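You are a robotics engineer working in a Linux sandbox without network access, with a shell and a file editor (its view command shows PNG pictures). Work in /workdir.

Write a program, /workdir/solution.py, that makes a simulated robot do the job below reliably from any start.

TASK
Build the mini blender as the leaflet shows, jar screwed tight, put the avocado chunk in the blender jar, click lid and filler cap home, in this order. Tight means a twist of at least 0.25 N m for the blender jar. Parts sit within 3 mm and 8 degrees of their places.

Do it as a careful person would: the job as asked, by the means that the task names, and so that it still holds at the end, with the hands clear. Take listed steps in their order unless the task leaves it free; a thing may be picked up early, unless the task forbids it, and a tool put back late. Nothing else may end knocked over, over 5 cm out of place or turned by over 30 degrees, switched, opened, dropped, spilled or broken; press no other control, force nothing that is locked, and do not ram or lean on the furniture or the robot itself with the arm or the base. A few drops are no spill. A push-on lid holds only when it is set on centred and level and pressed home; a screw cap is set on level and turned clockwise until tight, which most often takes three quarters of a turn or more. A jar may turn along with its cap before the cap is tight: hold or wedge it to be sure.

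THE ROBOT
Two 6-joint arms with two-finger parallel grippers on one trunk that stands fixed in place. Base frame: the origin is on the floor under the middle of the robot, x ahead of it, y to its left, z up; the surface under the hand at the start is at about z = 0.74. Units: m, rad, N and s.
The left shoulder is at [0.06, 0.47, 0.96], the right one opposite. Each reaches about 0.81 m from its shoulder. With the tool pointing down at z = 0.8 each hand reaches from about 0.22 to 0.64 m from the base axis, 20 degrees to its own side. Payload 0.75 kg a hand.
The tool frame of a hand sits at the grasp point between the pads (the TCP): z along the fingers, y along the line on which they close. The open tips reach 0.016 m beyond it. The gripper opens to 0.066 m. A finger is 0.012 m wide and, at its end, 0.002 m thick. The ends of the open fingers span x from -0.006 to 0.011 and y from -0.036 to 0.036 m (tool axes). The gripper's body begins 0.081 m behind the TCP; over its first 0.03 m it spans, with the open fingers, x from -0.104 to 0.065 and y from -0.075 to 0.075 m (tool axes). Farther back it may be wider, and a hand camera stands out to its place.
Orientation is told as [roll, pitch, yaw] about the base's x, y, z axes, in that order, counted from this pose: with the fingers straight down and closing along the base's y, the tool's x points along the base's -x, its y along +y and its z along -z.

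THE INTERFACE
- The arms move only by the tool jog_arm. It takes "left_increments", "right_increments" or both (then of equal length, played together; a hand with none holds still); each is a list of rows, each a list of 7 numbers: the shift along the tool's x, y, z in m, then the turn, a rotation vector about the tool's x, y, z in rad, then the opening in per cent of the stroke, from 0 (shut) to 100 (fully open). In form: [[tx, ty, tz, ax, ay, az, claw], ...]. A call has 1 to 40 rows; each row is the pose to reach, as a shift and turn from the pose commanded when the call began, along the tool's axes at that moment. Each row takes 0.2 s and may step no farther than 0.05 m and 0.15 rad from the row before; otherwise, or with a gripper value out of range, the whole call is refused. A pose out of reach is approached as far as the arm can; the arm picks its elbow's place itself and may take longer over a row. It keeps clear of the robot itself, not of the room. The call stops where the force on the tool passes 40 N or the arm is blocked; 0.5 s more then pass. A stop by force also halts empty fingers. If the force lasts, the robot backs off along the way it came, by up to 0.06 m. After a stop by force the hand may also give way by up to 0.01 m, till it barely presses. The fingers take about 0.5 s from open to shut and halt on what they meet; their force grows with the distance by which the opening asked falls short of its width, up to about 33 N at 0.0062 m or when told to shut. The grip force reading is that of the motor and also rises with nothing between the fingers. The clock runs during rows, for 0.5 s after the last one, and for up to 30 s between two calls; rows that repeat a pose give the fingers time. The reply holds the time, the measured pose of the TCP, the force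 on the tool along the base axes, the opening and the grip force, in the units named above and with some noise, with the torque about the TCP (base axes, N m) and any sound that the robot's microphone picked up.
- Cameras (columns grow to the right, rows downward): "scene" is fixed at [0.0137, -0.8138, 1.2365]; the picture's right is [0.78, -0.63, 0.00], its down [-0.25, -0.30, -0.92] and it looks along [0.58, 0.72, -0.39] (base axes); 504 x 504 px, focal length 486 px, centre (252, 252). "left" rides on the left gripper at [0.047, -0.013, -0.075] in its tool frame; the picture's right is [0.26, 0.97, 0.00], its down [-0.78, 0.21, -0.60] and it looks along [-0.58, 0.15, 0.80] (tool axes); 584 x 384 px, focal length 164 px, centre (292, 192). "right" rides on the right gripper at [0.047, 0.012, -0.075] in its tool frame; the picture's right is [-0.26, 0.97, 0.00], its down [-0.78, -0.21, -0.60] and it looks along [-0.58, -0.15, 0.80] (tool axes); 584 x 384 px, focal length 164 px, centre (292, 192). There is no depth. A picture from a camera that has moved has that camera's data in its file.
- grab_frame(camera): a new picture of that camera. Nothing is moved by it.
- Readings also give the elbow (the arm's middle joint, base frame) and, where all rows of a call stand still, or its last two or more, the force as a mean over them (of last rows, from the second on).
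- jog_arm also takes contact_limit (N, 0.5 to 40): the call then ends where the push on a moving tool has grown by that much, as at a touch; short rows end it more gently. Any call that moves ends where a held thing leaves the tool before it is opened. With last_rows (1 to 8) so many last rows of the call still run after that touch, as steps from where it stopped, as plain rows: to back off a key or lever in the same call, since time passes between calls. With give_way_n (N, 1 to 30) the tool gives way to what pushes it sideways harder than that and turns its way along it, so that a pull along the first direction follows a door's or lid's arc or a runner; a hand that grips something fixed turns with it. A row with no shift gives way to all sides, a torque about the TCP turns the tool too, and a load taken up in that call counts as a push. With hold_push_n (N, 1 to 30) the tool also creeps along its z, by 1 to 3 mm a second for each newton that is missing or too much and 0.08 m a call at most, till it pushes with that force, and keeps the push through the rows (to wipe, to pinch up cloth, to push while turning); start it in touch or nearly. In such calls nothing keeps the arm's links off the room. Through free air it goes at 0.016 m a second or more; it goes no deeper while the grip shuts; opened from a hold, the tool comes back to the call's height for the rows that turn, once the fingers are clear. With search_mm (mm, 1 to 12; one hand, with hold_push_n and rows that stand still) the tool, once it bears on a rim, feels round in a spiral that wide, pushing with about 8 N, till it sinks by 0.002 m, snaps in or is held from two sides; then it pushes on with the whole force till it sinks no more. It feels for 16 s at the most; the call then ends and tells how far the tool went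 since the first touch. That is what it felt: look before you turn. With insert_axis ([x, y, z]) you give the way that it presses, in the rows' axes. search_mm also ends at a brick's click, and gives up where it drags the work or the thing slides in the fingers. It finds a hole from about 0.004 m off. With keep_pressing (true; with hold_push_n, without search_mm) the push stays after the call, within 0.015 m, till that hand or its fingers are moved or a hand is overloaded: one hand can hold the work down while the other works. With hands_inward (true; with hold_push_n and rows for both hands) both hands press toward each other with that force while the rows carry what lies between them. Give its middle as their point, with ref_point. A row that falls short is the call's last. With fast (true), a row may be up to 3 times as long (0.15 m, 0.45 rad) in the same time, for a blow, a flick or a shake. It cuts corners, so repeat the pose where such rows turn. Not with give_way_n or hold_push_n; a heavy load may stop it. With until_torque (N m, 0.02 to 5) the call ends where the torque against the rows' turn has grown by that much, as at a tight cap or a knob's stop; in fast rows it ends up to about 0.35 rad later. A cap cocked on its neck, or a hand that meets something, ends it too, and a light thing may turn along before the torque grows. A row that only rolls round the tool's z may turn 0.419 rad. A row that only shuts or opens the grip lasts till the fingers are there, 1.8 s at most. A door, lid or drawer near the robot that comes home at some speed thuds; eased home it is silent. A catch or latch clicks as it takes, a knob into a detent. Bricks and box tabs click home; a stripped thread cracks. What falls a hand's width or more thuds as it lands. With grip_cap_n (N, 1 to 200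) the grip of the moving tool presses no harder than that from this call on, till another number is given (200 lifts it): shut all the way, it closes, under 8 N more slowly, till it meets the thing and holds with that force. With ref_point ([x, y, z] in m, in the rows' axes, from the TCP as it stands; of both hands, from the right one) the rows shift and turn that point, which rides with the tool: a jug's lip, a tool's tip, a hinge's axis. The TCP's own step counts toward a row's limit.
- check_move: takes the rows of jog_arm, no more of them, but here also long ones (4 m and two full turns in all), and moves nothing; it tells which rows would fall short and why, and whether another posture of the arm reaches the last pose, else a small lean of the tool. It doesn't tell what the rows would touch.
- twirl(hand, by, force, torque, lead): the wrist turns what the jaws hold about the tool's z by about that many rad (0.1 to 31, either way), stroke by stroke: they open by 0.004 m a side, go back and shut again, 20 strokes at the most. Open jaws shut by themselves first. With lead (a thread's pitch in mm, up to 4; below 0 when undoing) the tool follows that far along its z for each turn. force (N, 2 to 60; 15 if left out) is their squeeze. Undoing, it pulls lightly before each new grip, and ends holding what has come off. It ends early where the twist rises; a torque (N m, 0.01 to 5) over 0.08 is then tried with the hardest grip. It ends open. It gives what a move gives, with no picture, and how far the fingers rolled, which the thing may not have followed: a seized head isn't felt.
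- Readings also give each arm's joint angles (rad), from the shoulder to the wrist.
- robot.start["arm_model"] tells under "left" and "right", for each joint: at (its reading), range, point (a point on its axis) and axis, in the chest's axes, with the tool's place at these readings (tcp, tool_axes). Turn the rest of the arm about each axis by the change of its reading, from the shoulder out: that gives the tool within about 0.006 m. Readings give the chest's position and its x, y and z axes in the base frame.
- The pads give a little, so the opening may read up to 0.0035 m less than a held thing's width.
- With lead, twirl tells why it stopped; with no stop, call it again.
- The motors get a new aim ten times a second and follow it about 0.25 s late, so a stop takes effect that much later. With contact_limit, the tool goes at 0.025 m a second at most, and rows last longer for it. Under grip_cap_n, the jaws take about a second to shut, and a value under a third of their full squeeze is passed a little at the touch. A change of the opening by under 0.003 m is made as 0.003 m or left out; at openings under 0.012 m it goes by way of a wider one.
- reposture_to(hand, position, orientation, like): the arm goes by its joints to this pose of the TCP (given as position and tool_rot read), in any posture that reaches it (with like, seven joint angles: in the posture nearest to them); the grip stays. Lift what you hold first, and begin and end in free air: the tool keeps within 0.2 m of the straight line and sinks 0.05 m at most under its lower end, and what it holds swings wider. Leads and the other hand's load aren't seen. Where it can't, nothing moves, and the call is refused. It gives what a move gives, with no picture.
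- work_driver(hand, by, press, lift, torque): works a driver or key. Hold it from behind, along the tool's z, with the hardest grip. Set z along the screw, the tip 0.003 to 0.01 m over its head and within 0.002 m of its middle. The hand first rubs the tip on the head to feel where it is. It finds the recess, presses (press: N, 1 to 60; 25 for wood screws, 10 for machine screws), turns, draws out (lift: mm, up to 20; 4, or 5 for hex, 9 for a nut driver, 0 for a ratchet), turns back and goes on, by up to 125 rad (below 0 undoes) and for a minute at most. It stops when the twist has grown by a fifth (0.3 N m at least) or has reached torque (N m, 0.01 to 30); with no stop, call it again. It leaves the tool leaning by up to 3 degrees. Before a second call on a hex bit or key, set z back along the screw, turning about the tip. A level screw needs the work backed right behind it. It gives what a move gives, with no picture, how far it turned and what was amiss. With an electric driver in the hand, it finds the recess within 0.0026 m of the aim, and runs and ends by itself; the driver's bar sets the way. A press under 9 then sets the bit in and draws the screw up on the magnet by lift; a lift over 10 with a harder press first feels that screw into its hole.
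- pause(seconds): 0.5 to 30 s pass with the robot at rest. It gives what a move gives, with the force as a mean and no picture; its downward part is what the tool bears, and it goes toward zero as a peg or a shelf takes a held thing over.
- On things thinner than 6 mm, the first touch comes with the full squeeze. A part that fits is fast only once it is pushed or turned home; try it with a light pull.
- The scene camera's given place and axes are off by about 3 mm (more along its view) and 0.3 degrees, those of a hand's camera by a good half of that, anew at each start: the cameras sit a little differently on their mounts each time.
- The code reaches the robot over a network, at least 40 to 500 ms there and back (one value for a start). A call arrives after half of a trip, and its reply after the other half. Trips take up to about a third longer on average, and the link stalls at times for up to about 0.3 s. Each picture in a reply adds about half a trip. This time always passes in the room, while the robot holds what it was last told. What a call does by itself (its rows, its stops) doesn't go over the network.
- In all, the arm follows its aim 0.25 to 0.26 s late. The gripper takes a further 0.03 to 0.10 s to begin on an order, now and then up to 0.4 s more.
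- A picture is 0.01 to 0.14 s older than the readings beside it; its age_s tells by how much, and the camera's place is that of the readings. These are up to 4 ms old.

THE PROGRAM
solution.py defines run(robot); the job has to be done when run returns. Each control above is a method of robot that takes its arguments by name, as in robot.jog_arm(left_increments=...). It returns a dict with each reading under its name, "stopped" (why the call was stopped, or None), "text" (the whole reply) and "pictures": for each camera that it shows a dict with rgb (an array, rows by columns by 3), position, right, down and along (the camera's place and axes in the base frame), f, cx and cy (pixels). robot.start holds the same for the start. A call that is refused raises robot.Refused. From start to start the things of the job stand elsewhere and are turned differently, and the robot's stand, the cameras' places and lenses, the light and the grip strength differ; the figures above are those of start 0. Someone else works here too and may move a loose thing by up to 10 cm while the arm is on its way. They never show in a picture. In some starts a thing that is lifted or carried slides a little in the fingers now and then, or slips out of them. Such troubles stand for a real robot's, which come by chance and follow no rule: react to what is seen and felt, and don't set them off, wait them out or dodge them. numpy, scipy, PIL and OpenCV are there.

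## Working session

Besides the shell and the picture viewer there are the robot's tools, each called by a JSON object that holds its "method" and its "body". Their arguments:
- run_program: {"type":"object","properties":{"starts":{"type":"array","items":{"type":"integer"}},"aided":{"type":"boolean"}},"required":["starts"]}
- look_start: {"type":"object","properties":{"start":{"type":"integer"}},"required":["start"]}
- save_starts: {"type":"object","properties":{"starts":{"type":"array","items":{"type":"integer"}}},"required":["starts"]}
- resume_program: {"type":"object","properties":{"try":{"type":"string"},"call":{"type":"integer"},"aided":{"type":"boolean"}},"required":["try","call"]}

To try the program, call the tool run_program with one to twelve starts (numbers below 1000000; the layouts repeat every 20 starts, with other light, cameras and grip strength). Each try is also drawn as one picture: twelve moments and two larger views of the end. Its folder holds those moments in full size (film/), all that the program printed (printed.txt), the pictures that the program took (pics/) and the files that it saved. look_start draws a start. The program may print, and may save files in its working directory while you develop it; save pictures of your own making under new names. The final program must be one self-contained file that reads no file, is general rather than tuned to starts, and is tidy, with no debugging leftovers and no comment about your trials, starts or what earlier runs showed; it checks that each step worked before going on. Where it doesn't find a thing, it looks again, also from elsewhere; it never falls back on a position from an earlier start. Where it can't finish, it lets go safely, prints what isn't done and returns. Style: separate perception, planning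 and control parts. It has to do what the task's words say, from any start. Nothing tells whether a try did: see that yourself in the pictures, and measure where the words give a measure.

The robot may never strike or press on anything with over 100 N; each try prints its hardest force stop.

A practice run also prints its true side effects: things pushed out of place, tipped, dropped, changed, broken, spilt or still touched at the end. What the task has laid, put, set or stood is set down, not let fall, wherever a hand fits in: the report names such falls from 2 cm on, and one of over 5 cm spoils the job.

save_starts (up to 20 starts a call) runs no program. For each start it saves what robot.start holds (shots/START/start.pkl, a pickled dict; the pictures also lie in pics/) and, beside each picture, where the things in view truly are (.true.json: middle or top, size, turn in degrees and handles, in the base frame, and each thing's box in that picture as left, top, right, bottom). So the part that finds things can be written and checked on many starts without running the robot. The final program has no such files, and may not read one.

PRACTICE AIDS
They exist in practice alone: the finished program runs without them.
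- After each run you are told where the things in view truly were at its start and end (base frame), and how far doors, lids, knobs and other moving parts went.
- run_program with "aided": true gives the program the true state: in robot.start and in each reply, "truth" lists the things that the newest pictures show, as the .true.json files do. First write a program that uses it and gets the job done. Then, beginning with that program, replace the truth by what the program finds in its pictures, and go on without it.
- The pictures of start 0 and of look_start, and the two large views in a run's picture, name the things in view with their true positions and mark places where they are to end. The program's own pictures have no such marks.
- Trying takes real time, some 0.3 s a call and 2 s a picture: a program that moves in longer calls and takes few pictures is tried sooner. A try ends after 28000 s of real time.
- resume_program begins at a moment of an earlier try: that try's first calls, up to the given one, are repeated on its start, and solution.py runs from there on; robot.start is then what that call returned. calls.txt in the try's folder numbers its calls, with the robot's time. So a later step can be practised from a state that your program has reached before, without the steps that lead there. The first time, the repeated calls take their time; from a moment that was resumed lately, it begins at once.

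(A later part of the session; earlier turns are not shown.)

```bash
cd /workdir && cat src/g_job.py
```

```text
# ======================================================================================
# The job
# ======================================================================================

# Offsets from a tray's middle (y away from the robot's middle), rolls and tilts (degrees) of the first looks.
SURVEY = [((0.04, 0, 0.19), 0, 0), ((0.07, 0.05, 0.16), 50, 15), ((-0.02, -0.1, 0.2), -60, 0),
          ((-0.08, 0, 0.16), 100, 0), ((0.07, 0, 0.16), -110, 10), ((-0.1, 0.03, 0.2), 0, 30),
          ((-0.05, 0.08, 0.16), 150, 0)]
BLUE_THINGS = [COLLAR, RING, COUPLING, PLATE, KNOB, BEATER]
PINK_THINGS = [JAR, LID, CAP, AVOCADO]
SEEN = 0.3  # the share of its outline that has to show for a thing to count as seen
ATTEMPTS = 5
TROUBLES = (Setback, np.linalg.LinAlgError, cv2.error)
TIGHT = 0.5  # N m
GLASS_SHIFT = 1.0 * MM  # the jar in the hand is this much nearer to the camera's side than it looks
# Shifts to try on a seat, outward from the arm and across.
PROBES = np.array([(0, 0), (0, 0), (1.8, 0), (-1.8, 0), (0, 1.8), (0, -1.8), (2.2, 2.2), (2.2, -2.2), (-2.2, 2.2),
                   (-2.2, -2.2), (0, 0)]) * MM


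class Hold:
    """A thing in a hand, with its pose in the tool's axes."""

    def __init__(self, arm, part, pose):
        self.arm, self.part, self.origin = arm, part, pose
        self.grip = part.settled(inverse(arm.pose) @ pose)
        self.memorise(arm.look())
        arm.load = part.load

    @property
    def pose(self):
        return self.arm.pose @ self.grip

    @property
    def has_slid(self):
        return np.abs(self.slide) @ (1 / MM, 0.7 / DEG) > 2.6

    def memorise(self, picture):
        self.imprint = Imprint(picture, self.part.model.opaque, self.grip)
        self.first, self.slide = self.grip, np.zeros(2)

    def measure(self):
        """Takes the thing's pose in the hand from its outline; it has to hang before a plain background."""
        picture = self.arm.look()
        grip, support, sink = measure_pinched(self.part.model, self.grip, self.part.pinch, picture)
        if support > SEEN:
            self.grip = frame((GLASS_SHIFT, 0, 0)) @ grip
        self.memorise(picture)
        if support > SEEN and sink:
            raise Setback("it slid in the fingers")

    def look(self, touched=False):
        """Takes a picture, follows any slide of the thing in the fingers, and leaves the thing out of the picture."""
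        picture = self.arm.look()
        self.slide, motion = measure_slide(self.imprint, picture, self.part.pinch, self.slide,
                                           0.004 if touched else 0.01)
        if self.part.model is not JAR:
            self.grip = motion @ self.first
        for solid in self.part.model.opaque:
            picture.hide(carry(inverse(self.arm.mount) @ self.grip, solid.corners()))
        return picture


class Job:
    """Carries out the steps, checks each, and tries again where one fails."""

    def __init__(self, robot):
        self.robot = robot
        self.arms = [Arm(robot, side) for side in ("left", "right")]
        self.bench = Bench([])
        self.busy = None  # the arm that is not parked
        self.hold = None
        self.wanted = None  # the loose thing that the present step is after

    # ---- getting about

    def passing_heights(self, arm, poses):
        """An empty hand gives the things a wide berth; what is carried stays low."""
        if self.hold is None:
            return passing_heights(self.bench, poses, hand_points(arm.width), 0.08) + 15 * MM
        points = np.vstack([hand_points(arm.width), carry(self.hold.grip, self.hold.part.model.corners)])
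        return passing_heights(self.bench, poses, points, 0.025)

    def nearest_arm(self, point):
        return min(self.arms, key=lambda arm: distance(arm, point))

    def park(self, arm):
        self.go(arm, frame(arm.chain.shoulder + (0.27, 0, 0.12), FINGERS_DOWN), 0.95)
        self.busy = None

    def go(self, arm, target, height=0.0):
        if self.busy not in (None, arm):
            self.park(self.busy)
        self.busy = arm
        poses = arm.arc(target, 8 * MM)
        heights = self.passing_heights(arm, poses)
        steep = np.argmax(heights > heights[0] + 15 * MM)
        if self.hold and steep and np.linalg.norm(twist_between(arm.pose, poses[steep - 1])[:2]) > 0.03:
            low = heights[:steep].max()
            arm.travel(arm.aloft(raised(poses[steep - 1], low - poses[steep - 1][2, 3])), low)
            heights = heights[steep:]
        arm.travel(target, max(height, heights.max()))

    def rise(self, arm, height):
        arm.move(arm.aloft(raised(arm.pose, height)), 8 * MM)

    # ---- finding things

    def survey(self):
        """Looks at both trays from several sides, calibrates the arms by them, and notes where things seem to be."""
        trays = find_trays(View(self.robot.start["pictures"]["scene"]))
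        pictures = []
        for arm in self.arms:
            arm.anchor()
            pictures.append(arm.look())
        self.park(self.arms[1])
        for arm, tray, side in zip(self.arms, trays, (1, -1)):
            for offset, roll, tilt in SURVEY:
                pose = outstretched(arm, tray[:3, 3] + np.multiply(offset, (1, side, 1)), side * roll * DEG, tilt * DEG)
                if pose is not None:
                    arm.swing(pose)
                    pictures.append(arm.look())
            self.park(arm)
        for reaches in ((40, 30, 20, 12, 8), (20, 12, 8, 6, 4, 2.5), NARROW):
            trays, support = calibrate(self.arms, pictures, trays, reaches)
        if support < TRAYS[0].sure:
            raise Setback("the trays do not show where they should")
        self.bench = Bench(trays)
        blue, pink = (tray[:3, 3] for tray in trays)
        for centre, models in (((blue + pink) / 2, [BASE]), (pink, PINK_THINGS), (blue, BLUE_THINGS)):
            self.take_stock(models, pictures, centre, 0.25)
        self.bench.lost = {BASE, JAR} - set(self.bench.loose)
        for model in list(self.bench.lost):
            self.find(model)

    def take_stock(self, models, pictures, centre, radius):
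        """Notes where those of the things are that clearly show near the centre; one that has leapt must show more."""
        near = [picture for picture in pictures if np.linalg.norm(picture.pose[:2, 3] - centre[:2]) < 0.25]
        for model in models:
            for pose, support in candidates(self.bench, model, near, centre, radius)[:1]:
                leap = np.linalg.norm((pose - self.bench.loose.get(model, pose))[:2, 3]) > 0.03
                if support > (min(1.3 * model.sure, 0.8) if leap else model.sure):
                    self.bench.loose[model] = pose
                    self.bench.lost.discard(model)

    def look_over(self, point, height, rolls):
        """Pictures from at least that height above the point, as far as they are within reach."""
        arm = self.hold.arm if self.hold else self.nearest_arm(point)
        if self.hold is None:
            arm.open_wide()
        pictures = []
        for roll in rolls:
            pose = outstretched(arm, np.r_[point[:2], TABLE_Z + height], roll * DEG)
            if pose is not None:
                pose = outstretched(arm, np.r_[point[:2], max(pose[2, 3], *self.passing_heights(arm, [pose]))],
                                    roll * DEG)
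            if pose is not None:
                self.go(arm, pose)
                pictures.append(self.hold.look() if self.hold else arm.look())
        return pictures

    def find(self, model):
        """Looks for a thing, first where it was last believed to be, then ever farther from there."""
        bench = self.bench
        blue, pink = (tray[:3, 3] for tray in bench.trays)
        last = model.middle(bench.loose.pop(model, frame(pink if model in PINK_THINGS else blue)))
        bench.lost.add(model)
        spots = [np.array([x, y, TABLE_Z]) for x in blue[0] + np.array([-0.1, 0.07])
                 for y in np.arange(pink[1] - 0.15, blue[1] + 0.25, 0.15)]
        for spot in [last] + sorted(spots, key=lambda spot: np.linalg.norm(spot - last)):
            pictures = self.look_over(spot, 0.14, (0, 100, -100))
            neighbours = [other for other, pose in bench.loose.items() if other is not BASE and not has_fallen(pose)
                          and np.linalg.norm((pose[:3, 3] - spot)[:2]) < 0.22]
            self.take_stock(neighbours, pictures, spot, 0.12)
            poses = [pose for pose, _ in sift(model, guesses(bench, model, pictures, spot, 0.15), pictures)]
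            for _ in range(2):
                if poses and model in bench.lost:
                    poses = self.confirm(model, poses, pictures)
            if model not in bench.lost:
                return
        raise Setback(f"the {model.name} is not to be found")

    def confirm(self, model, poses, pictures):
        """Looks closely at the first of some likely poses, notes the thing if it is there, and gives the others."""
        spot = model.middle(poses[0])
        here = [np.linalg.norm((model.middle(pose) - spot)[:2]) < model.radius for pose in poses]
        pictures = self.look_over(spot, 0.1, (-50, 50, 150)) or pictures
        near = [pose for pose, own in zip(poses, here) if own] + guesses(self.bench, model, pictures, spot, 0.02)
        for pose, support in sift(model, near, pictures)[:1]:
            if support > model.sure_at(pose):
                self.bench.loose[model] = pose
                self.bench.lost.discard(model)
        return [pose for pose, own in zip(poses, here) if not own]

    def locate(self, model):
        if model not in self.bench.loose or model in self.bench.lost:
            self.find(model)

    def approach(self, model, plan, hover=22 * MM):
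        """Goes above a grasp and looks; plans anew until the thing is seen where the plan has it."""
        self.wanted = model
        for _ in range(4):
            self.locate(model)
            arm, hand, *rest = plan()
            believed = self.bench.loose[model]
            arm.open_wide()
            self.go(arm, arm.aloft(raised(hand, max(35 * MM, hover + headroom(model, believed, hand)))))
            pose, support = measure(model, believed, [arm.look()], reaches=NARROW if has_fallen(believed) else WIDE)
            if support < model.sure_at(pose):
                self.bench.lost.add(model)
                continue
            self.bench.loose[model] = pose
            change = twist_between(believed, pose)
            if np.linalg.norm(change[:3]) < 6 * MM and abs(change[5]) < 15 * DEG:
                return (arm, pose @ inverse(believed) @ hand, *rest)
        raise Setback(f"the {model.name} is not where it seems to be")

    def watch(self, host, picture, slack=0.0):
        """Brings the poses of the base and of a thing on it up to date, if they differ by more than the slack.

        Tells whether they show.
        """
        base, pose, support, _ = measure_stack(self.bench, host, [picture], reaches=(8, 5, 3, 2, 1.5))
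        if support > SEEN and np.linalg.norm(base[:2, 3] - self.bench.loose[BASE][:2, 3]) >= slack:
            self.bench.loose[BASE], self.bench.sitting[host] = base, pose
        return support > SEEN

    def sight_seat(self, arm, host, lookout, slack=0.0):
        """Measures a host on the base from a lookout, which is a function of where the base is."""
        for _ in range(3):
            planned = lookout()
            self.go(arm, planned)
            if not self.watch(host, self.hold.look() if self.hold else arm.look(), slack):
                self.find(BASE)
            elif np.linalg.norm(lookout()[:3, 3] - planned[:3, 3]) < 9 * MM:
                return
        raise Setback(f"the {host.name} does not show")

    # ---- handling things

    def draw_base(self):
        """Slides the base, held by its housing, to where both arms can work on it from above."""
        place = work_place(self.arms, self.bench)
        if place is None:
            return

        def plan():
            arm, tilt = plan_drag(self.arms, self.bench, place)
            return arm, housing_grasp(self.bench.loose[BASE], tilt)

        arm, hand = self.approach(BASE, plan, -5 * MM)
        place = work_place(self.arms, self.bench)
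        if place is None:
            return
        arm.glide(hand, 0.028)
        arm.set_fingers(0.0)
        if abs(arm.width - 54 * MM) > 5 * MM:
            arm.set_fingers(STROKE)
            raise Setback("the fingers missed the base")
        grip = inverse(arm.pose) @ self.bench.loose[BASE]
        arm.haul(place @ inverse(grip))
        arm.rest()
        self.bench.loose[BASE] = self.bench.standing(arm.pose @ grip)
        arm.set_fingers(STROKE)
        self.rise(arm, 0.07)
        if not self.watch(BASE, arm.look()):
            self.find(BASE)

    def take(self, arm, part, hand):
        pose = self.bench.loose[part.model]
        arm.set_fingers(part.opening)
        if arm.glide(frame(part.run_in * pose[:3, 2]) @ hand, headroom(part.model, pose, hand) + 8 * MM) > 4 * MM:
            raise Setback("something is in the fingers' way")
        if part.run_in:
            arm.move(hand, 4 * MM, free=False)
        arm.set_fingers(part.closing, part.squeeze)
        if not part.load[0] < arm.width < part.width + part.slack:
            arm.set_fingers(part.opening)
            raise Setback("the fingers did not take it cleanly")
        self.hold = Hold(arm, part, self.bench.loose.pop(part.model))
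        self.rise(arm, 0.03)
        if part is JAR_PART:
            self.hold.measure()

    def let_go(self):
        """Opens the fingers, draws them clear of the thing, and gives its pose."""
        arm, part, pose = self.hold.arm, self.hold.part, self.hold.pose
        self.hold = arm.load = None
        arm.rest()
        arm.set_fingers(part.release)
        self.rise(arm, headroom(part.model, pose, arm.pose) + 8 * MM)
        return pose

    def set_down(self, pose):
        hold = self.hold
        hand = pose @ inverse(hold.grip)
        self.go(hold.arm, hold.arm.aloft(raised(hand, 0.03)))
        hold.arm.lower(hand, 15 * MM)
        self.bench.loose[hold.part.model] = self.let_go()

    def rearrange(self, part):
        """Sets a thing down where there is room round it; a fallen one is turned toward upright on the way."""
        arm, hand, kind, place = self.approach(part.model, lambda: plan_setting(self.arms, self.bench, part))
        self.take(arm, kind, hand)
        self.set_down(place)
        self.bench.lost.add(part.model)

    def planned(self, part, plan):
        """The plan for a thing, which is rearranged until it allows one."""
        for _ in range(7):
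            self.locate(part.model)
            try:
                return plan()
            except Awkward:
                self.rearrange(part)
        raise Setback("it does not come to lie so that it can be taken")

    def fetch(self, part, plan):
        """Takes a thing as planned; gives the arm and the rest of the plan."""
        arm, hand, *rest = self.approach(part.model, lambda: self.planned(part, plan))
        self.take(arm, part, hand)
        return arm, *rest

    def insert(self, spin):
        """Carries the held part to its seat and lowers it in; where it is blocked, tries a little to the side."""
        hold = self.hold
        arm, part = hold.arm, hold.part

        def target(shift=(0, 0)):
            seat = part.seat_pose(self.bench)
            offset = turn((0, 0, bearing(arm, seat[:3, 3]))) @ (*shift, 0)
            return frame(offset) @ seat @ upright(0, 0, 0, spin) @ inverse(hold.grip)

        aside = target()[:3, 1] * (1, 1, 0) * (0.07 if part.model is LID else 0.0)  # the lid would hide the jar
        aside *= np.sign(aside @ (arm.chain.shoulder - target()[:3, 3]))

        def lookout():
            return arm.aloft(frame(aside) @ raised(target(), part.entry + 22 * MM))

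        self.sight_seat(arm, part.host, lookout, 3 * MM if part.model is JAR else 0.0)
        if part.model is JAR and hold.has_slid:
            raise Setback("it slid in the fingers")
        for count, shift in enumerate(PROBES):
            if count and part.model not in (JAR, LID):
                arm.move(lookout(), 8 * MM)
                self.watch(part.host, hold.look(touched=True))
            arm.lower(target(shift), part.entry + 9 * MM, hold.grip[:3, 3])
            if self.has_entered():
                return
        raise Setback("it does not go in")

    def has_entered(self):
        """Tells whether the held part, borne by something, is in its seat; a push fit is pushed on first."""
        hold = self.hold
        arm, part, clicks = hold.arm, hold.part, hold.arm.clicks
        seat = part.seat_pose(self.bench)
        hold.look(touched=True)
        height = hold.pose[2, 3] - seat[2, 3]
        if height < -8 * MM:
            raise Setback("its seat is not there")
        if part.model is JAR:
            return height - min(hold.slide[0] + 2 * MM, 0) < part.entered or self.has_caught()
        if part.pad is None or height > part.entered:
            return height < part.entered
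        self.press_until_click(arm, clicks, (10, 15, 20, 25, 30))
        arm.press(5)
        if arm.clicks > clicks:
            return True
        hold.look(touched=True)
        return np.linalg.norm(hold.pose[:2, 3] - seat[:2, 3]) < 4 * MM and lean_of(hold.pose) < 10 * DEG

    def has_caught(self):
        """Tells whether the jar's thread holds the collar, by lifting it less far than the collar's lugs reach."""
        arm = self.hold.arm
        start, before = arm.pose, arm.look()
        arm.move(raised(start, 9 * MM), 3 * MM, free=False)
        caught = comes_along(BEATER, self.bench.things()[BEATER], before, arm.look())
        if caught:
            arm.move(start, 3 * MM, free=False)
            arm.press(5)
        return caught

    def press_until_click(self, arm, clicks, forces):
        for force in forces:
            if arm.clicks > clicks:
                break
            arm.press(force)

    def press_home(self, arm, part, clicks):
        """Presses on top of a push fit with the fingertips, and checks by click and height that it is home."""
        opening, top = part.pad
        seat, axes = part.seat_pose(self.bench), arm.pose[:3, :3]
        lower_edge = TIP - (TIP_HALF_WIDTH * np.clip(axes[2, 0] / np.sin(4 * DEG), -1, 1), 0, 0)
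        hand = frame(seat[:3, 3] + top * UP - axes @ lower_edge, axes)
        arm.set_fingers(opening)
        if -3 * MM < arm.lower(hand, 12 * MM) < part.entry + 3 * MM:
            arm.press(20)
            self.press_until_click(arm, clicks, (26, 31, 36, 44, 52))
            arm.press(5)
        arm.rest()
        self.rise(arm, 0.012)
        if arm.clicks == clicks:
            raise Setback("it does not click home")

    def inspect(self, arm, part):
        """Tells from above whether the part lies on its seat."""
        model = part.model
        arm.open_wide()
        picture = arm.look()
        base, pose, _, support = measure_stack(self.bench, model, [picture], (1.5 * MM, MM, 2 * DEG))
        seated = np.linalg.norm(pose[:2, 3] - part.seat[:2]) < 3.5 * MM and lean_of(pose) < 7 * DEG
        shows = support > 0.85 * model.sure
        if model is PLATE:
            shows = gleams(picture, carry(base @ pose, 7 * MM * UP), 20 * MM)
        if seated and shows:
            self.bench.loose[BASE], self.bench.fitted[model] = base, upright(*part.seat, yaw_of(pose))
        return seated and shows

    # ---- the steps

    def preview(self, part, plan):
        """Measures a seat with the empty hand from where it will fit the part, whose glass would bend the view."""
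        arm, hand, spin = self.planned(part, plan)
        hand = upright(0, 0, 10 * MM, spin) @ inverse(self.bench.loose[part.model]) @ hand
        arm.open_wide()
        self.sight_seat(arm, part.host, lambda: arm.aloft(part.seat_pose(self.bench) @ hand))

    def fit(self, part):
        """Takes a part to its seat and makes sure that it is home; one that slips out right above it may be, too."""
        model, bench = part.model, self.bench
        plan = partial(plan_fitting, self.arms, bench, part)
        if JAR not in bench.fitted:
            self.draw_base()
        if model is JAR:
            self.preview(part, plan)
        arm, spin = self.fetch(part, plan)
        clicks = arm.clicks
        try:
            self.insert(spin)
        except Slip:
            if np.linalg.norm((self.hold.pose - part.seat_pose(bench))[:2, 3]) > 15 * MM:
                raise
        pose = self.let_go()
        bench.fitted[model] = upright(*part.seat, yaw_of(inverse(bench.loose[BASE]) @ pose))
        try:
            if part.pad is not None:
                self.press_home(arm, part, clicks)
            for _ in range(3):
                self.rise(arm, 0.015)
                if self.inspect(arm, part) or part.pad is not None:
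                    return
            raise Setback("it is not seen on its seat")
        except Setback:
            if arm.clicks == clicks:
                bench.loose[model] = bench.loose[BASE] @ bench.fitted.pop(model)
                raise

    def mouth(self):
        return carry(self.bench.loose[BASE], np.array([0, 0, self.bench.fitted[JAR][2, 3] + JAR.height]))

    def tighten(self):
        """Wedges the fingers into the jar's mouth and turns it clockwise, stroke by stroke, until it is tight."""
        arm = self.nearest_arm(self.mouth())
        tilt = mouth_tilt(arm, self.mouth())

        def wedge(roll, lift=0.0):
            axes = tool_axes(bearing(arm, self.mouth()), tilt) @ turn((0, 0, roll))
            return frame(self.mouth() + lift * UP - axes @ (TIP - 11 * MM * UP), axes)

        self.sight_seat(arm, JAR, lambda: arm.aloft(wedge(-2.5, 28 * MM)))
        arm.set_fingers(52 * MM)
        turned, twist, force = 0.0, 0.0, 9.0
        for _ in range(5):
            roll = -2.5
            arm.swing(arm.aloft(wedge(roll, 24 * MM)))
            if arm.lower(wedge(roll, -10 * MM), 28 * MM) < 0:
                raise Setback("the fingers find no hold in the jar")
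            arm.press(force)
            start = arm.joints[5]
            while roll < 2.3 and twist < TIGHT:
                step = 0.03 if twist > 0.15 else 0.1 if turned + roll > 4.4 else 0.3
                force = min(force + (twist > 0.15), 22)
                lift = arm.pose[2, 3] - wedge(roll)[2, 3]
                path = arm.path([wedge(roll + share * step, lift) for share in (0.33, 0.67, 1, 1)])
                arm.play([arm.bear(joints, -force * UP) for joints in path])
                roll, twist = roll + step, arm.twist
            angle = arm.clockwise * (arm.joints[5] - start)
            turned += angle
            self.bench.fitted[JAR] = self.bench.fitted[JAR] @ upright(0, 0, 0, -angle)
            arm.rest()
            arm.set_fingers(42 * MM)
            self.rise(arm, 0.022)
            arm.set_fingers(52 * MM)
            if twist >= TIGHT:
                self.bench.fitted[JAR][2, 3] = TIGHT_SEAT
                self.watch(JAR, arm.look())
                return
        raise Setback("it does not get tight")

    def dip(self, arm, depth):
        """The hand's pose with the fingertips that deep in the jar's mouth."""
        mouth = self.mouth()
        return hand_pose(mouth, bearing(arm, mouth), mouth_tilt(arm, mouth), depth)

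    def is_filled(self, arm):
        """Tells from above the jar whether the chunk lies in it."""
        arm.open_wide()
        picture = arm.look()
        self.watch(JAR, picture)
        return greenness(disc_colours(picture, self.mouth() - 0.07 * UP, 15 * MM)) > 0.25

    def fill(self):
        """Takes the chunk gently and lets it go as deep in the jar as the fingers fit."""
        bench, part = self.bench, CHUNK_PART
        if AVOCADO in bench.lost:
            arm = self.nearest_arm(self.mouth())
            arm.open_wide()
            self.sight_seat(arm, JAR, lambda: self.dip(arm, -20 * MM))
            if self.is_filled(arm):
                bench.forget(AVOCADO)
                return
        arm, = self.fetch(part, lambda: plan_filling(self.arms, bench, part, self.mouth()))
        self.sight_seat(arm, JAR, lambda: self.dip(arm, -20 * MM))
        width, depth = arm.width, 28 * MM
        try:
            depth -= arm.glide(self.dip(arm, depth), depth + 10 * MM)
        except Slip:
            depth = 0.0
        self.hold = arm.load = None
        while depth > 0 and arm.width > width - 6 * MM:
            arm.set_fingers(width + 6 * MM, part.squeeze)
            arm.set_fingers(width - 10 * MM, part.squeeze)
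            depth -= 7 * MM
            arm.move(self.dip(arm, depth), 6 * MM, free=False)
        arm.move(self.dip(arm, -20 * MM), 6 * MM, free=False)
        if not self.is_filled(arm):
            bench.loose[AVOCADO] = frame(self.mouth() * (1, 1, 0) + TABLE_Z * UP)
            raise Setback("it is not seen in the jar")

    def recover(self):
        """After a setback: sets down what is held where it was taken, and lifts the hand."""
        hold = self.hold
        if hold and hold.arm.load:
            try:
                self.set_down(hold.origin)
            except TROUBLES as trouble:
                print(f"Setting down the {hold.part.model.name}: {trouble}.")
        if self.hold:
            self.bench.loose[hold.part.model] = self.bench.standing(hold.pose)
            self.hold = hold.arm.load = None
            hold.arm.set_fingers(hold.part.release)
        if self.wanted in self.bench.loose:
            self.bench.lost.add(self.wanted)
        if self.busy:
            self.busy.anchor()
            self.rise(self.busy, 0.03)

    def attempt(self, name, step):
        for _ in range(ATTEMPTS):
            try:
                if BASE in self.bench.lost:
                    self.find(BASE)
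                step()
                return True
            except TROUBLES as trouble:
                print(f"{name}: {trouble}.")
            try:
                self.recover()
            except TROUBLES as trouble:
                print(f"{name}, while recovering: {trouble}.")
        return False

    def steps(self):
        def fitting(part):
            return f"Fit the {part.model.name}", lambda: self.fit(part)

        return [("Look over the table", self.survey), *map(fitting, PARTS), fitting(JAR_PART),
                ("Screw the jar tight", self.tighten), ("Put the avocado chunk in", self.fill),
                *map(fitting, TOP_PARTS)]

    def work(self):
        steps = self.steps()
        while steps and self.attempt(*steps[0]):
            steps.pop(0)
        try:
            if self.busy:
                self.park(self.busy)
        except TROUBLES as trouble:
            print(f"Clear the hands: {trouble}.")
        print("Not done: " + "; ".join(name for name, _ in steps) + "." if steps else "The job is done.")


def run(robot):
    Job(robot).work()
```

```bash
cd /workdir && cat src/f_plan.py
```

```text
# ======================================================================================
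# Planning: grasps and room for the hand
# ======================================================================================

BEST_MERIT = 5.0
TILT_COST = 0.1 / DEG
RAIL_X = 0.165  # a low hand has to keep ahead of the robot's own frame
NEAREST_BASE_X = RAIL_X + 0.203
CLUTTER = 0.06  # how high the hand's body stays over whatever lies behind the trays
STEEPEST_LEAN = 52 * DEG  # of a hand that works near the table


def hand_pose(point, heading, tilt, behind=0.0):
    """The pose that has the point between the fingertips, or that far behind them."""
    axes = tool_axes(heading, tilt)
    return frame(point - axes @ (TIP - behind * UP), axes)


def box_points(*spans):
    """A grid of points through a box, given its spans (mm)."""
    steps = [np.linspace(low, high, int((high - low) / 22) + 2) for low, high in spans]
    return np.reshape(np.meshgrid(*steps), (3, -1)).T * MM


# The fingers' rail, the camera, the bracket behind the hand and the wrist, in the tool's axes.
HAND_BODY = np.vstack([box_points((-28, 28), (-75, 75), (-100, -81)), box_points((30, 66), (-25, 25), (-88, -68)),
                       box_points((-118, -40), (-28, 28), (-140, -98)), box_points((-30, 30), (-32, 32), (-210, -125))])


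def finger_points(width, closed=None):
    """Points spread over the fingers, and over their tips' way to a closed width, in the tool's axes."""
    shares = np.linspace(0, 1, 12)[:, None] ** 1.5
    edges = [((7.7, 2, 16), (25, 36, -50)), ((-1.8, 2, 16), (-26, 22, -52)), ((3, 2, 16), (0, 29, -51))]
    finger = np.vstack([np.add(start, shares * np.subtract(end, start)) for start, end in edges]) * MM
    finger = np.vstack([finger, box_points((-22, 22), (22, 42), (-66, -60))])
    swept = [finger[finger[:, 2] > 0] + (0, passed / 2, 0) for passed in np.linspace(closed or width, width, 4)[:-1]]
    finger = np.vstack([finger + (0, width / 2, 0), *swept])
    return np.vstack([finger, finger * (1, -1, 1)])


def hand_points(width):
    return np.vstack([finger_points(width), HAND_BODY])


def bearing(arm, point):
    """The heading from the arm's shoulder to a point."""
    return np.arctan2(point[1] - arm.chain.shoulder[1], point[0] - arm.chain.shoulder[0])


def distance(arm, point):
    return np.linalg.norm(point[:2] - arm.chain.shoulder[:2])


def headroom(model, pose, hand):
    """How far a thing at that pose reaches above the fingertips of a hand."""
    return carry(pose, model.corners)[:, 2].max() - carry(hand, TIP)[2] + TIP_HALF_WIDTH * abs(hand[2, 0])


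def merits(arm, poses, widths, bench, but, hover=45 * MM):
    """How well poses suit the arm: room for the hand, reach to spare, and a wrist near the middle of its roll."""
    spare = LONGEST_STRETCH - np.array([max(arm.chain.stretch(pose), arm.chain.stretch(raised(pose, hover)))
                                        for pose in poses])
    roll = np.abs([wrap(yaw_of(pose @ frame(axes=FINGERS_DOWN)) - bearing(arm, pose[:3, 3])) for pose in poses])
    fingers, body = (np.array([carry(pose, points) for pose in poses])
                     for points in (finger_points(*widths), HAND_BODY))
    gap = bench.room(fingers, but).min(1)
    headway = body[..., 2] - np.maximum(bench.tops(body, 15 * MM, but), TRAY_Z + CLUTTER * bench.beyond(body))
    fit = (spare > 4 * MM) & (roll < 155 * DEG) & (gap > 0) & (headway.min(1) > 6 * MM) & (body[..., 0].min(1) > RAIL_X)
    return np.where(fit, 4 * np.minimum(gap / (8 * MM), 1) + np.minimum(spare / (15 * MM), 1) - 0.3 * roll, -np.inf)


def is_handy(arm, pose):
    """Tells whether the arm's wrist is well bent at a pose and on the way up from it."""
    poses = [pose] + [arm.aloft(raised(pose, lift)) for lift in (0.03, 0.06, 0.1)]
    return all(joints is not None and joints[4] > 0.36 for joints in map(arm.chain.posture, poses))


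def outstretched(arm, point, roll=0.0, tilt=0.0):
    """The pose at the point, rolled about the fingers, that leans outward no more than the reach demands."""
    for lean in np.arange(tilt, 60 * DEG, 5 * DEG):
        pose = frame(point, tool_axes(bearing(arm, point), lean) @ turn((0, 0, -roll)))
        if arm.chain.stretch(pose) < LONGEST_STRETCH - 8 * MM and arm.chain.posture(pose) is not None:
            return pose
    return None


def mouth_tilt(arm, mouth):
    """The least tilt at which the fingertips reach a point a little above the jar's mouth."""
    for tilt in np.arange(0, 50) * DEG:
        pose = hand_pose(mouth, bearing(arm, mouth), tilt, -20 * MM)
        if arm.chain.stretch(pose) < LONGEST_STRETCH - 3 * MM:
            return tilt
    return np.inf


class Part:
    """How a thing is taken and fitted (mm).

    It sits at `seat` in the base's frame, on its `host`. Of its `entry`, the first height above the seat is where it
    may first touch, and below the second it has gone in. The fingers come with the `opening` and hold it `tip` above
    its foot, where it is as wide as `width`. A push fit has a `pad`, the opening and height at which the fingertips
    bear on its top. A keyed part fits only at its own turn.
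    """

    squeeze = 200
    closing = 0.0
    reach = 4 * MM  # how far the fingertips pass the point that they hold
    run_in = 0.0  # how far the fingers come in along the thing's axis, once they are down
    slack = 1.8 * MM  # by how much the opening may exceed the width when nothing else is caught
    rocking = 90 * DEG  # the lean from which it comes to stand when it is let go

    def __init__(self, model, host, seat, entry, opening, tip, width, pad=None, keyed=False):
        self.model, self.host, self.seat = model, host, np.array(seat) * MM
        self.entry, self.entered = np.array(entry) * MM
        self.opening, self.tip, self.width = opening * MM, tip * MM, width * MM
        self.pad = pad and np.array(pad) * MM
        self.spins = np.arange(0, 2 * np.pi - 0.01, model.period if keyed else 15 * DEG)

    @property
    def load(self):
        return self.width - 8 * MM, self.width + 5 * MM

    @property
    def release(self):
        return min(self.width + 10 * MM, STROKE)

    @property
    def pinch(self):
        """The middle of what the pads hold, in the tool's axes."""
        return TIP - min((self.model.height - self.tip) / 2, 11 * MM) * UP

    def grasps(self, heading, tilt):
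        """Poses of the hand in the thing's frame."""
        height = self.tip + self.reach * np.cos(tilt) + TIP_HALF_WIDTH * np.sin(tilt)
        return [hand_pose(height * UP, heading, tilt, self.reach)]

    def settled(self, grip):
        """The thing's pose in the tool's axes once the fingers have centred it."""
        grip = grip.copy()
        grip[1, 3] = 0
        return grip

    def seat_pose(self, bench):
        """Where it is to sit: upright, and in line with its host as that was last seen."""
        base = bench.loose[BASE]
        point = np.r_[carry(base, self.seat)[:2], base[2, 3] + self.seat[2]]
        if self.host is not BASE:
            top = carry(base @ bench.sitting.get(self.host, bench.fitted[self.host]), self.host.height * UP)
            point[:2] = top[:2]
        return upright(*point, yaw_of(base))


class RingPart(Part):
    """A soft ring, held from inside by fingers that spread."""

    closing = 33.5 * MM
    slack = 3 * MM

    @property
    def load(self):
        return self.width - 4 * MM, self.closing - 0.4 * MM

    @property
    def release(self):
        return self.opening


class JarPart(Part):
    """A jar too wide for the hand, pinched by its slanting wall."""

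    SLANT = 4.7 * DEG
    WALL = 34.8 * MM  # the radius of the wall's middle at the rim

    @property
    def load(self):
        return 0.4 * MM, 8 * MM

    @property
    def release(self):
        return 18 * MM

    def grasps(self, heading, tilt):
        depth = (self.model.height - self.tip) / 2
        along = np.array([np.cos(heading), np.sin(heading), 0])
        poses = []
        for side in (1, -1):
            outward = side * np.cross(UP, along)
            if outward[1] < np.cos(50 * DEG):
                point = (self.tip + depth) * UP + (self.WALL - depth * np.tan(self.SLANT)) * outward
                poses.append(frame(point, turn(-side * self.SLANT * along)) @ hand_pose(0, heading, tilt, depth))
        return poses

    def settled(self, grip):
        return grip


class ChunkPart(Part):
    """Soft food, held gently by its long sides."""

    squeeze = 4
    slack = 10 * MM

    @property
    def load(self):
        return 18 * MM, 40 * MM

    def grasps(self, heading, tilt):
        return super().grasps(heading, tilt) if abs(np.cos(heading)) < np.sin(16 * DEG) else []


class FallenPart(Part):
    """A round thing that has fallen over, pinched across its axis at its `waist` (mm above its foot).

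    Let go at a lean of up to `rocking` degrees, it rocks onto its foot; without that, this hold only moves it.
    """

    slack = 4 * MM

    def __init__(self, model, waist, opening, width, rocking=0):
        super().__init__(model, None, (0, 0, 0), (0, 0), opening, waist - 4, width)
        self.waist, self.rocking = waist * MM * UP, rocking * DEG

    def turns(self, pose):
        """The angles by which to turn it toward upright, each with the hand's tilts that allow it."""
        angles = lean_of(pose) - np.arange(self.rocking, 0, -12 * DEG)
        if lean_of(pose) > 160 * DEG:
            angles = np.array([70, 82]) * DEG
        return [(0.0, np.array([0, 10, -10, 20, -20]) * DEG),
                *[(angle, np.arange(angle - STEEPEST_LEAN, STEEPEST_LEAN, 5 * DEG)) for angle in angles]]

    def headings(self, pose):
        """The directions in which its top may be swung up."""
        if lean_of(pose) < 160 * DEG:
            return [np.arctan2(pose[1, 2], pose[0, 2])]
        across = np.arange(0, 360, 20) * DEG
        return np.arctan2(pose[1, 1], pose[0, 1]) + across[(np.abs(np.cos(across)) > 0.5) | (self.model is not COLLAR)]

    def pinches(self, pose):
        return [carry(pose, self.waist)]

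    def rightings(self, pose):
        """Angles to turn it by, each with a pose of the hand to take it and the thing's pose once it is turned."""
        for heading, point, (angle, tilts) in product(self.headings(pose), self.pinches(pose), self.turns(pose)):
            turned = swung(point, angle * np.array([np.sin(heading), -np.cos(heading), 0])) @ pose
            for tilt, (flip, side) in product(tilts, ((0, -1), (np.pi, 1))):
                yield angle, hand_pose(point, heading + flip, side * tilt, self.reach), turned


class FallenJarPart(FallenPart):
    """A jar on its side, pinched by its wall through its mouth."""

    reach = 9 * MM
    run_in = 28 * MM
    load, release = JarPart.load, JarPart.release

    def turns(self, pose):
        return [(angle, tilts[tilts > lean_of(pose) - 50 * DEG]) for angle, tilts in super().turns(pose) if angle]

    def pinches(self, pose):
        across = (JarPart.WALL - MM) * unit(np.cross(UP, pose[:3, 2]))
        return [carry(pose, self.waist) - np.sign(across @ pose[:3, 1]) * across]

    settled = JarPart.settled


PARTS = [
    Part(COUPLING, BASE, (0, 0, 72), (11, 9), 46, 3.5, 27, pad=(18, 14)),
    Part(KNOB, BASE, (KNOB_SHAFT, 0, 25.7), (9, 5), 46, 3, 28.6, pad=(12, 16.3), keyed=True),
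    Part(COLLAR, BASE, (0, 0, 72), (12, 4), 66, 16, 58.1, keyed=True),
    Part(PLATE, COLLAR, (0, 0, 86.5), (21, 3), 32, 8.5, 13.4),
    RingPart(RING, COLLAR, (0, 0, 93), (14, 4), 24, 0.8, 30),
    Part(BEATER, PLATE, (0, 0, 105), (10, 9), 32, 5.5, 12.7, pad=(5, 16)),
]
JAR_PART = JarPart(JAR, COLLAR, (0, 0, 103), (7, 3.2), 24, 88, 2.9)
CHUNK_PART = ChunkPart(AVOCADO, JAR, (0, 0, 121), (87, 0), 52, 9, 28)
TOP_PARTS = [
    Part(LID, JAR, (0, 0, 201), (8, 4.5), 58, 11, 38.9, pad=(54, 9.2)),
    Part(CAP, LID, (0, 0, 217.5), (7.5, 4.5), 48, 10, 28.3, pad=(12, 20)),
]
FALLEN_PARTS = [
    FallenPart(COUPLING, 7, 46, 27, 42), FallenPart(KNOB, 8, 46, 28.6, 38), FallenPart(COLLAR, 21, 66, 58.1, 38),
    FallenPart(PLATE, 3.5, 64, 50, 62), FallenPart(BEATER, 10.5, 28, 12.7, 48), FallenPart(CAP, 13, 48, 28.3, 25),
    FallenPart(JAR, 18, 66, 56), FallenJarPart(JAR, 100, 30, 3.5, 3),
]
TIGHT_SEAT = 98 * MM  # how high the jar's foot is once it is screwed down


def grasp_options(arms, bench, part):
    """Ways to take a loose thing, best first: their worth, the arm and the hand's pose."""
    pose, options = bench.loose[part.model], []
    if has_fallen(pose):
        raise Awkward("it has fallen over")
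    for arm in arms:
        ahead = bearing(arm, pose[:3, 3]) - yaw_of(pose)
        tilts, hands = zip(*[(tilt, pose @ hand) for heading in ahead + np.arange(-150, 151, 10) * DEG
                             for tilt in np.arange(0, 46, 3) * DEG for hand in part.grasps(heading, tilt)])
        slants = np.abs(np.array(hands)[:, 2, 1])  # of the line on which the fingers close
        worths = merits(arm, hands, (part.opening, part.width), bench, [part.model]) - TILT_COST * (tilts + 3 * slants)
        options += [(worth, arm, hand) for worth, hand in zip(worths, hands) if worth > -np.inf]
    return sorted(options, key=lambda option: -option[0])


def plan_fitting(arms, bench, part):
    """The arm, the hand's pose to take the thing and its turn on the seat, such that both ends suit the arm."""
    seat = part.seat_pose(bench)
    but = [part.model, *bench.fitted] + [BASE] * (part.model is not KNOB)
    best, plan = -np.inf, None
    for worth, arm, hand in grasp_options(arms, bench, part):
        if worth + BEST_MERIT <= best:
            break
        ends = [seat @ upright(0, 0, 0, spin) @ inverse(bench.loose[part.model]) @ hand for spin in part.spins]
        totals = worth + merits(arm, ends, (part.release, part.width), bench, but, part.entry + 25 * MM)
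        k = totals.argmax()
        if totals[k] > best and is_handy(arm, hand) and is_handy(arm, ends[k]):
            best, plan = totals[k], (arm, hand, part.spins[k])
    if plan is None:
        raise Awkward("no arm can both take it and fit it")
    return plan


def plan_filling(arms, bench, part, mouth):
    """The arm and the hand's pose to take the chunk, favouring the arm that dips more steeply into the jar."""
    costs = {arm: 2 * TILT_COST * mouth_tilt(arm, mouth) for arm in arms}
    options = sorted(grasp_options(arms, bench, part), key=lambda option: costs[option[1]] - option[0])
    for _, arm, hand in options:
        if costs[arm] < np.inf and is_handy(arm, hand):
            return arm, hand
    raise Awkward("no arm can both take it and reach the jar")


def free_spots(bench, model):
    """Points on each tray, some way apart, that have the most room round them."""
    def room(spot):
        return min([bench.inset(spot)] + [np.linalg.norm(pose[:2, 3] - spot[:2]) - other.radius
                                          for other, pose in bench.things().items() if other is not model])

    grid = [(x, y, TRAY_Z - TABLE_Z) for x in np.arange(-0.09, 0.05, 0.02) for y in np.arange(-0.075, 0.08, 0.025)]
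    spots = []
    for tray in bench.trays:
        free = [spot for spot in carry(tray, grid) if room(spot) > model.radius + 10 * MM]
        for _ in free[:7]:
            spots.append(max(free, key=lambda spot: min([room(spot), *(np.linalg.norm(spot - s) for s in spots)])))
    return spots


def righting_options(arms, bench, model, pose):
    """Ways to take a fallen thing, best first: their worth, the arm, the hand's pose, the kind of hold, and the thing's
    pose once it is turned. One that turns it is worth more than the best merit."""
    options = []
    for arm, kind in product(arms, (kind for kind in FALLEN_PARTS if kind.model is model)):
        ways = list(kind.rightings(pose))
        worths = merits(arm, [way[1] for way in ways], (kind.opening, kind.width), bench, [model]) if ways else []
        options += [(worth + (BEST_MERIT + 2 * angle) * (angle > 0), arm, hand, kind, turned)
                    for worth, (angle, hand, turned) in zip(worths, ways) if worth > -np.inf]
    return sorted(options, key=lambda option: -option[0])


def is_rightable(arms, bench, model, pose):
    """Tells whether a thing that lay at the pose could be taken, with room to spare, and turned toward upright."""
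    options = [option for option in righting_options(arms, bench, model, pose) if option[0] > 2 * BEST_MERIT]
    return any(settings(arms, bench, model, pose, options))


def settings(arms, bench, model, pose, options):
    """Ever better pairs of a way to take a thing and a place with room round it to set it down at.

    A thing that still lies on its side there has to lie so that it can be set upright next.
    """
    best, spots = -np.inf, free_spots(bench, model) if options else []
    for worth, arm, hand, kind, turned in options if spots else []:
        if worth + BEST_MERIT <= best + 1.5:
            break
        if not is_handy(arm, hand):
            continue
        footed = model.footed(turned[:3, :3])
        places = [upright(*spot, yaw) @ footed for spot in spots for yaw in np.arange(0, 360, 20) * DEG]
        ends = [place @ inverse(pose) @ hand for place in places]
        gaps = bench.room(np.array([carry(place, model.corners[::2]) for place in places]), [model]).min(1)
        totals = worth + merits(arm, ends, (kind.release, kind.width), bench, [model])
        totals += np.where(gaps > 5 * MM, np.minimum(gaps / (6 * MM) - 2, 0), -np.inf)
        for k in np.argsort(-totals)[:60]:
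            if totals[k] > best and is_handy(arm, ends[k]):
                if lean_of(turned) < kind.rocking + DEG or is_rightable(arms, bench, model, places[k]):
                    best = totals[k]
                    yield arm, hand, kind, places[k]


def plan_setting(arms, bench, part):
    """The arm, the hand's pose and the kind of hold to take a thing, and the pose to set it down at."""
    model, pose = part.model, bench.loose[part.model]
    if has_fallen(pose):
        options = righting_options(arms, bench, model, pose)
    else:
        options = [(*option, part, pose) for option in grasp_options(arms, bench, part)]
    plans = list(settings(arms, bench, model, pose, options))
    if not plans:
        raise Setback("no arm can take it")
    return plans[-1]


def strain(arms, point):
    """By how much a place for the base is too far for upright work: low for the left arm, high for the right."""
    return max(distance(arms[0], point) - 0.57, distance(arms[1], point) - 0.545)


def work_place(arms, bench):
    """The place that the arms reach best among those to which the base slides freely, or None if it is there."""
    base = bench.loose[BASE]
    outline = BASE.corners[BASE.corners[:, 2] < 13 * MM][::2]

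    def leeway(pose):
        points = carry(pose, outline)
        return min(-bench.inset(points).max(), bench.room(points, [BASE, *bench.fitted, *TRAYS]).min() - MM)

    nearest = max(bench.trays[0][0, 3] - TRAY_HALF[0] + 50 * MM, NEAREST_BASE_X)  # the table reaches as far as the tray
    places = [upright(x, base[1, 3] + y, base[2, 3]) for x in nearest + np.arange(0, 0.12, 0.01)
              for y in np.arange(-0.1, 0.1, 0.005)]
    needed = min(leeway(base) - MM, 10 * MM)
    for place in sorted(places, key=lambda place: strain(arms, place[:3, 3])):
        if strain(arms, place[:3, 3]) > strain(arms, base[:3, 3]) - 15 * MM:
            break
        step = twist_between(base, place)
        if all(leeway(nudged(base, share * step)) >= needed for share in np.linspace(0.1, 1, 10)):
            return place
    return None


def housing_grasp(base, tilt):
    """The hand's pose to hold the base by the housing of its knob."""
    return base @ hand_pose(np.array([-80, 0, 8]) * MM, 0.0, tilt)


def plan_drag(arms, bench, place):
    """The arm and its tilt to draw the base to a place."""
    for tilt in np.arange(15, 60, 5) * DEG:
        poses = [raised(housing_grasp(base, tilt), lift) for base in (bench.loose[BASE], place) for lift in (0, 0.06)]
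        arm = min(arms, key=lambda arm: max(arm.chain.stretch(pose) for pose in poses))
        if all(arm.chain.stretch(pose) < LONGEST_STRETCH - 8 * MM for pose in poses):
            return arm, tilt
    raise Setback("no arm reaches the base")


def passing_heights(bench, poses, points, margin):
    """How high the tool has to be at each of the poses for the points in its axes to pass over the things."""
    spots = np.array([carry(pose, points) for pose in poses])
    tops = np.maximum(bench.tops(spots, margin), bench.stray_top)
    return np.array(poses)[:, 2, 3] + (tops - spots[..., 2]).max(1) + 12 * MM
```

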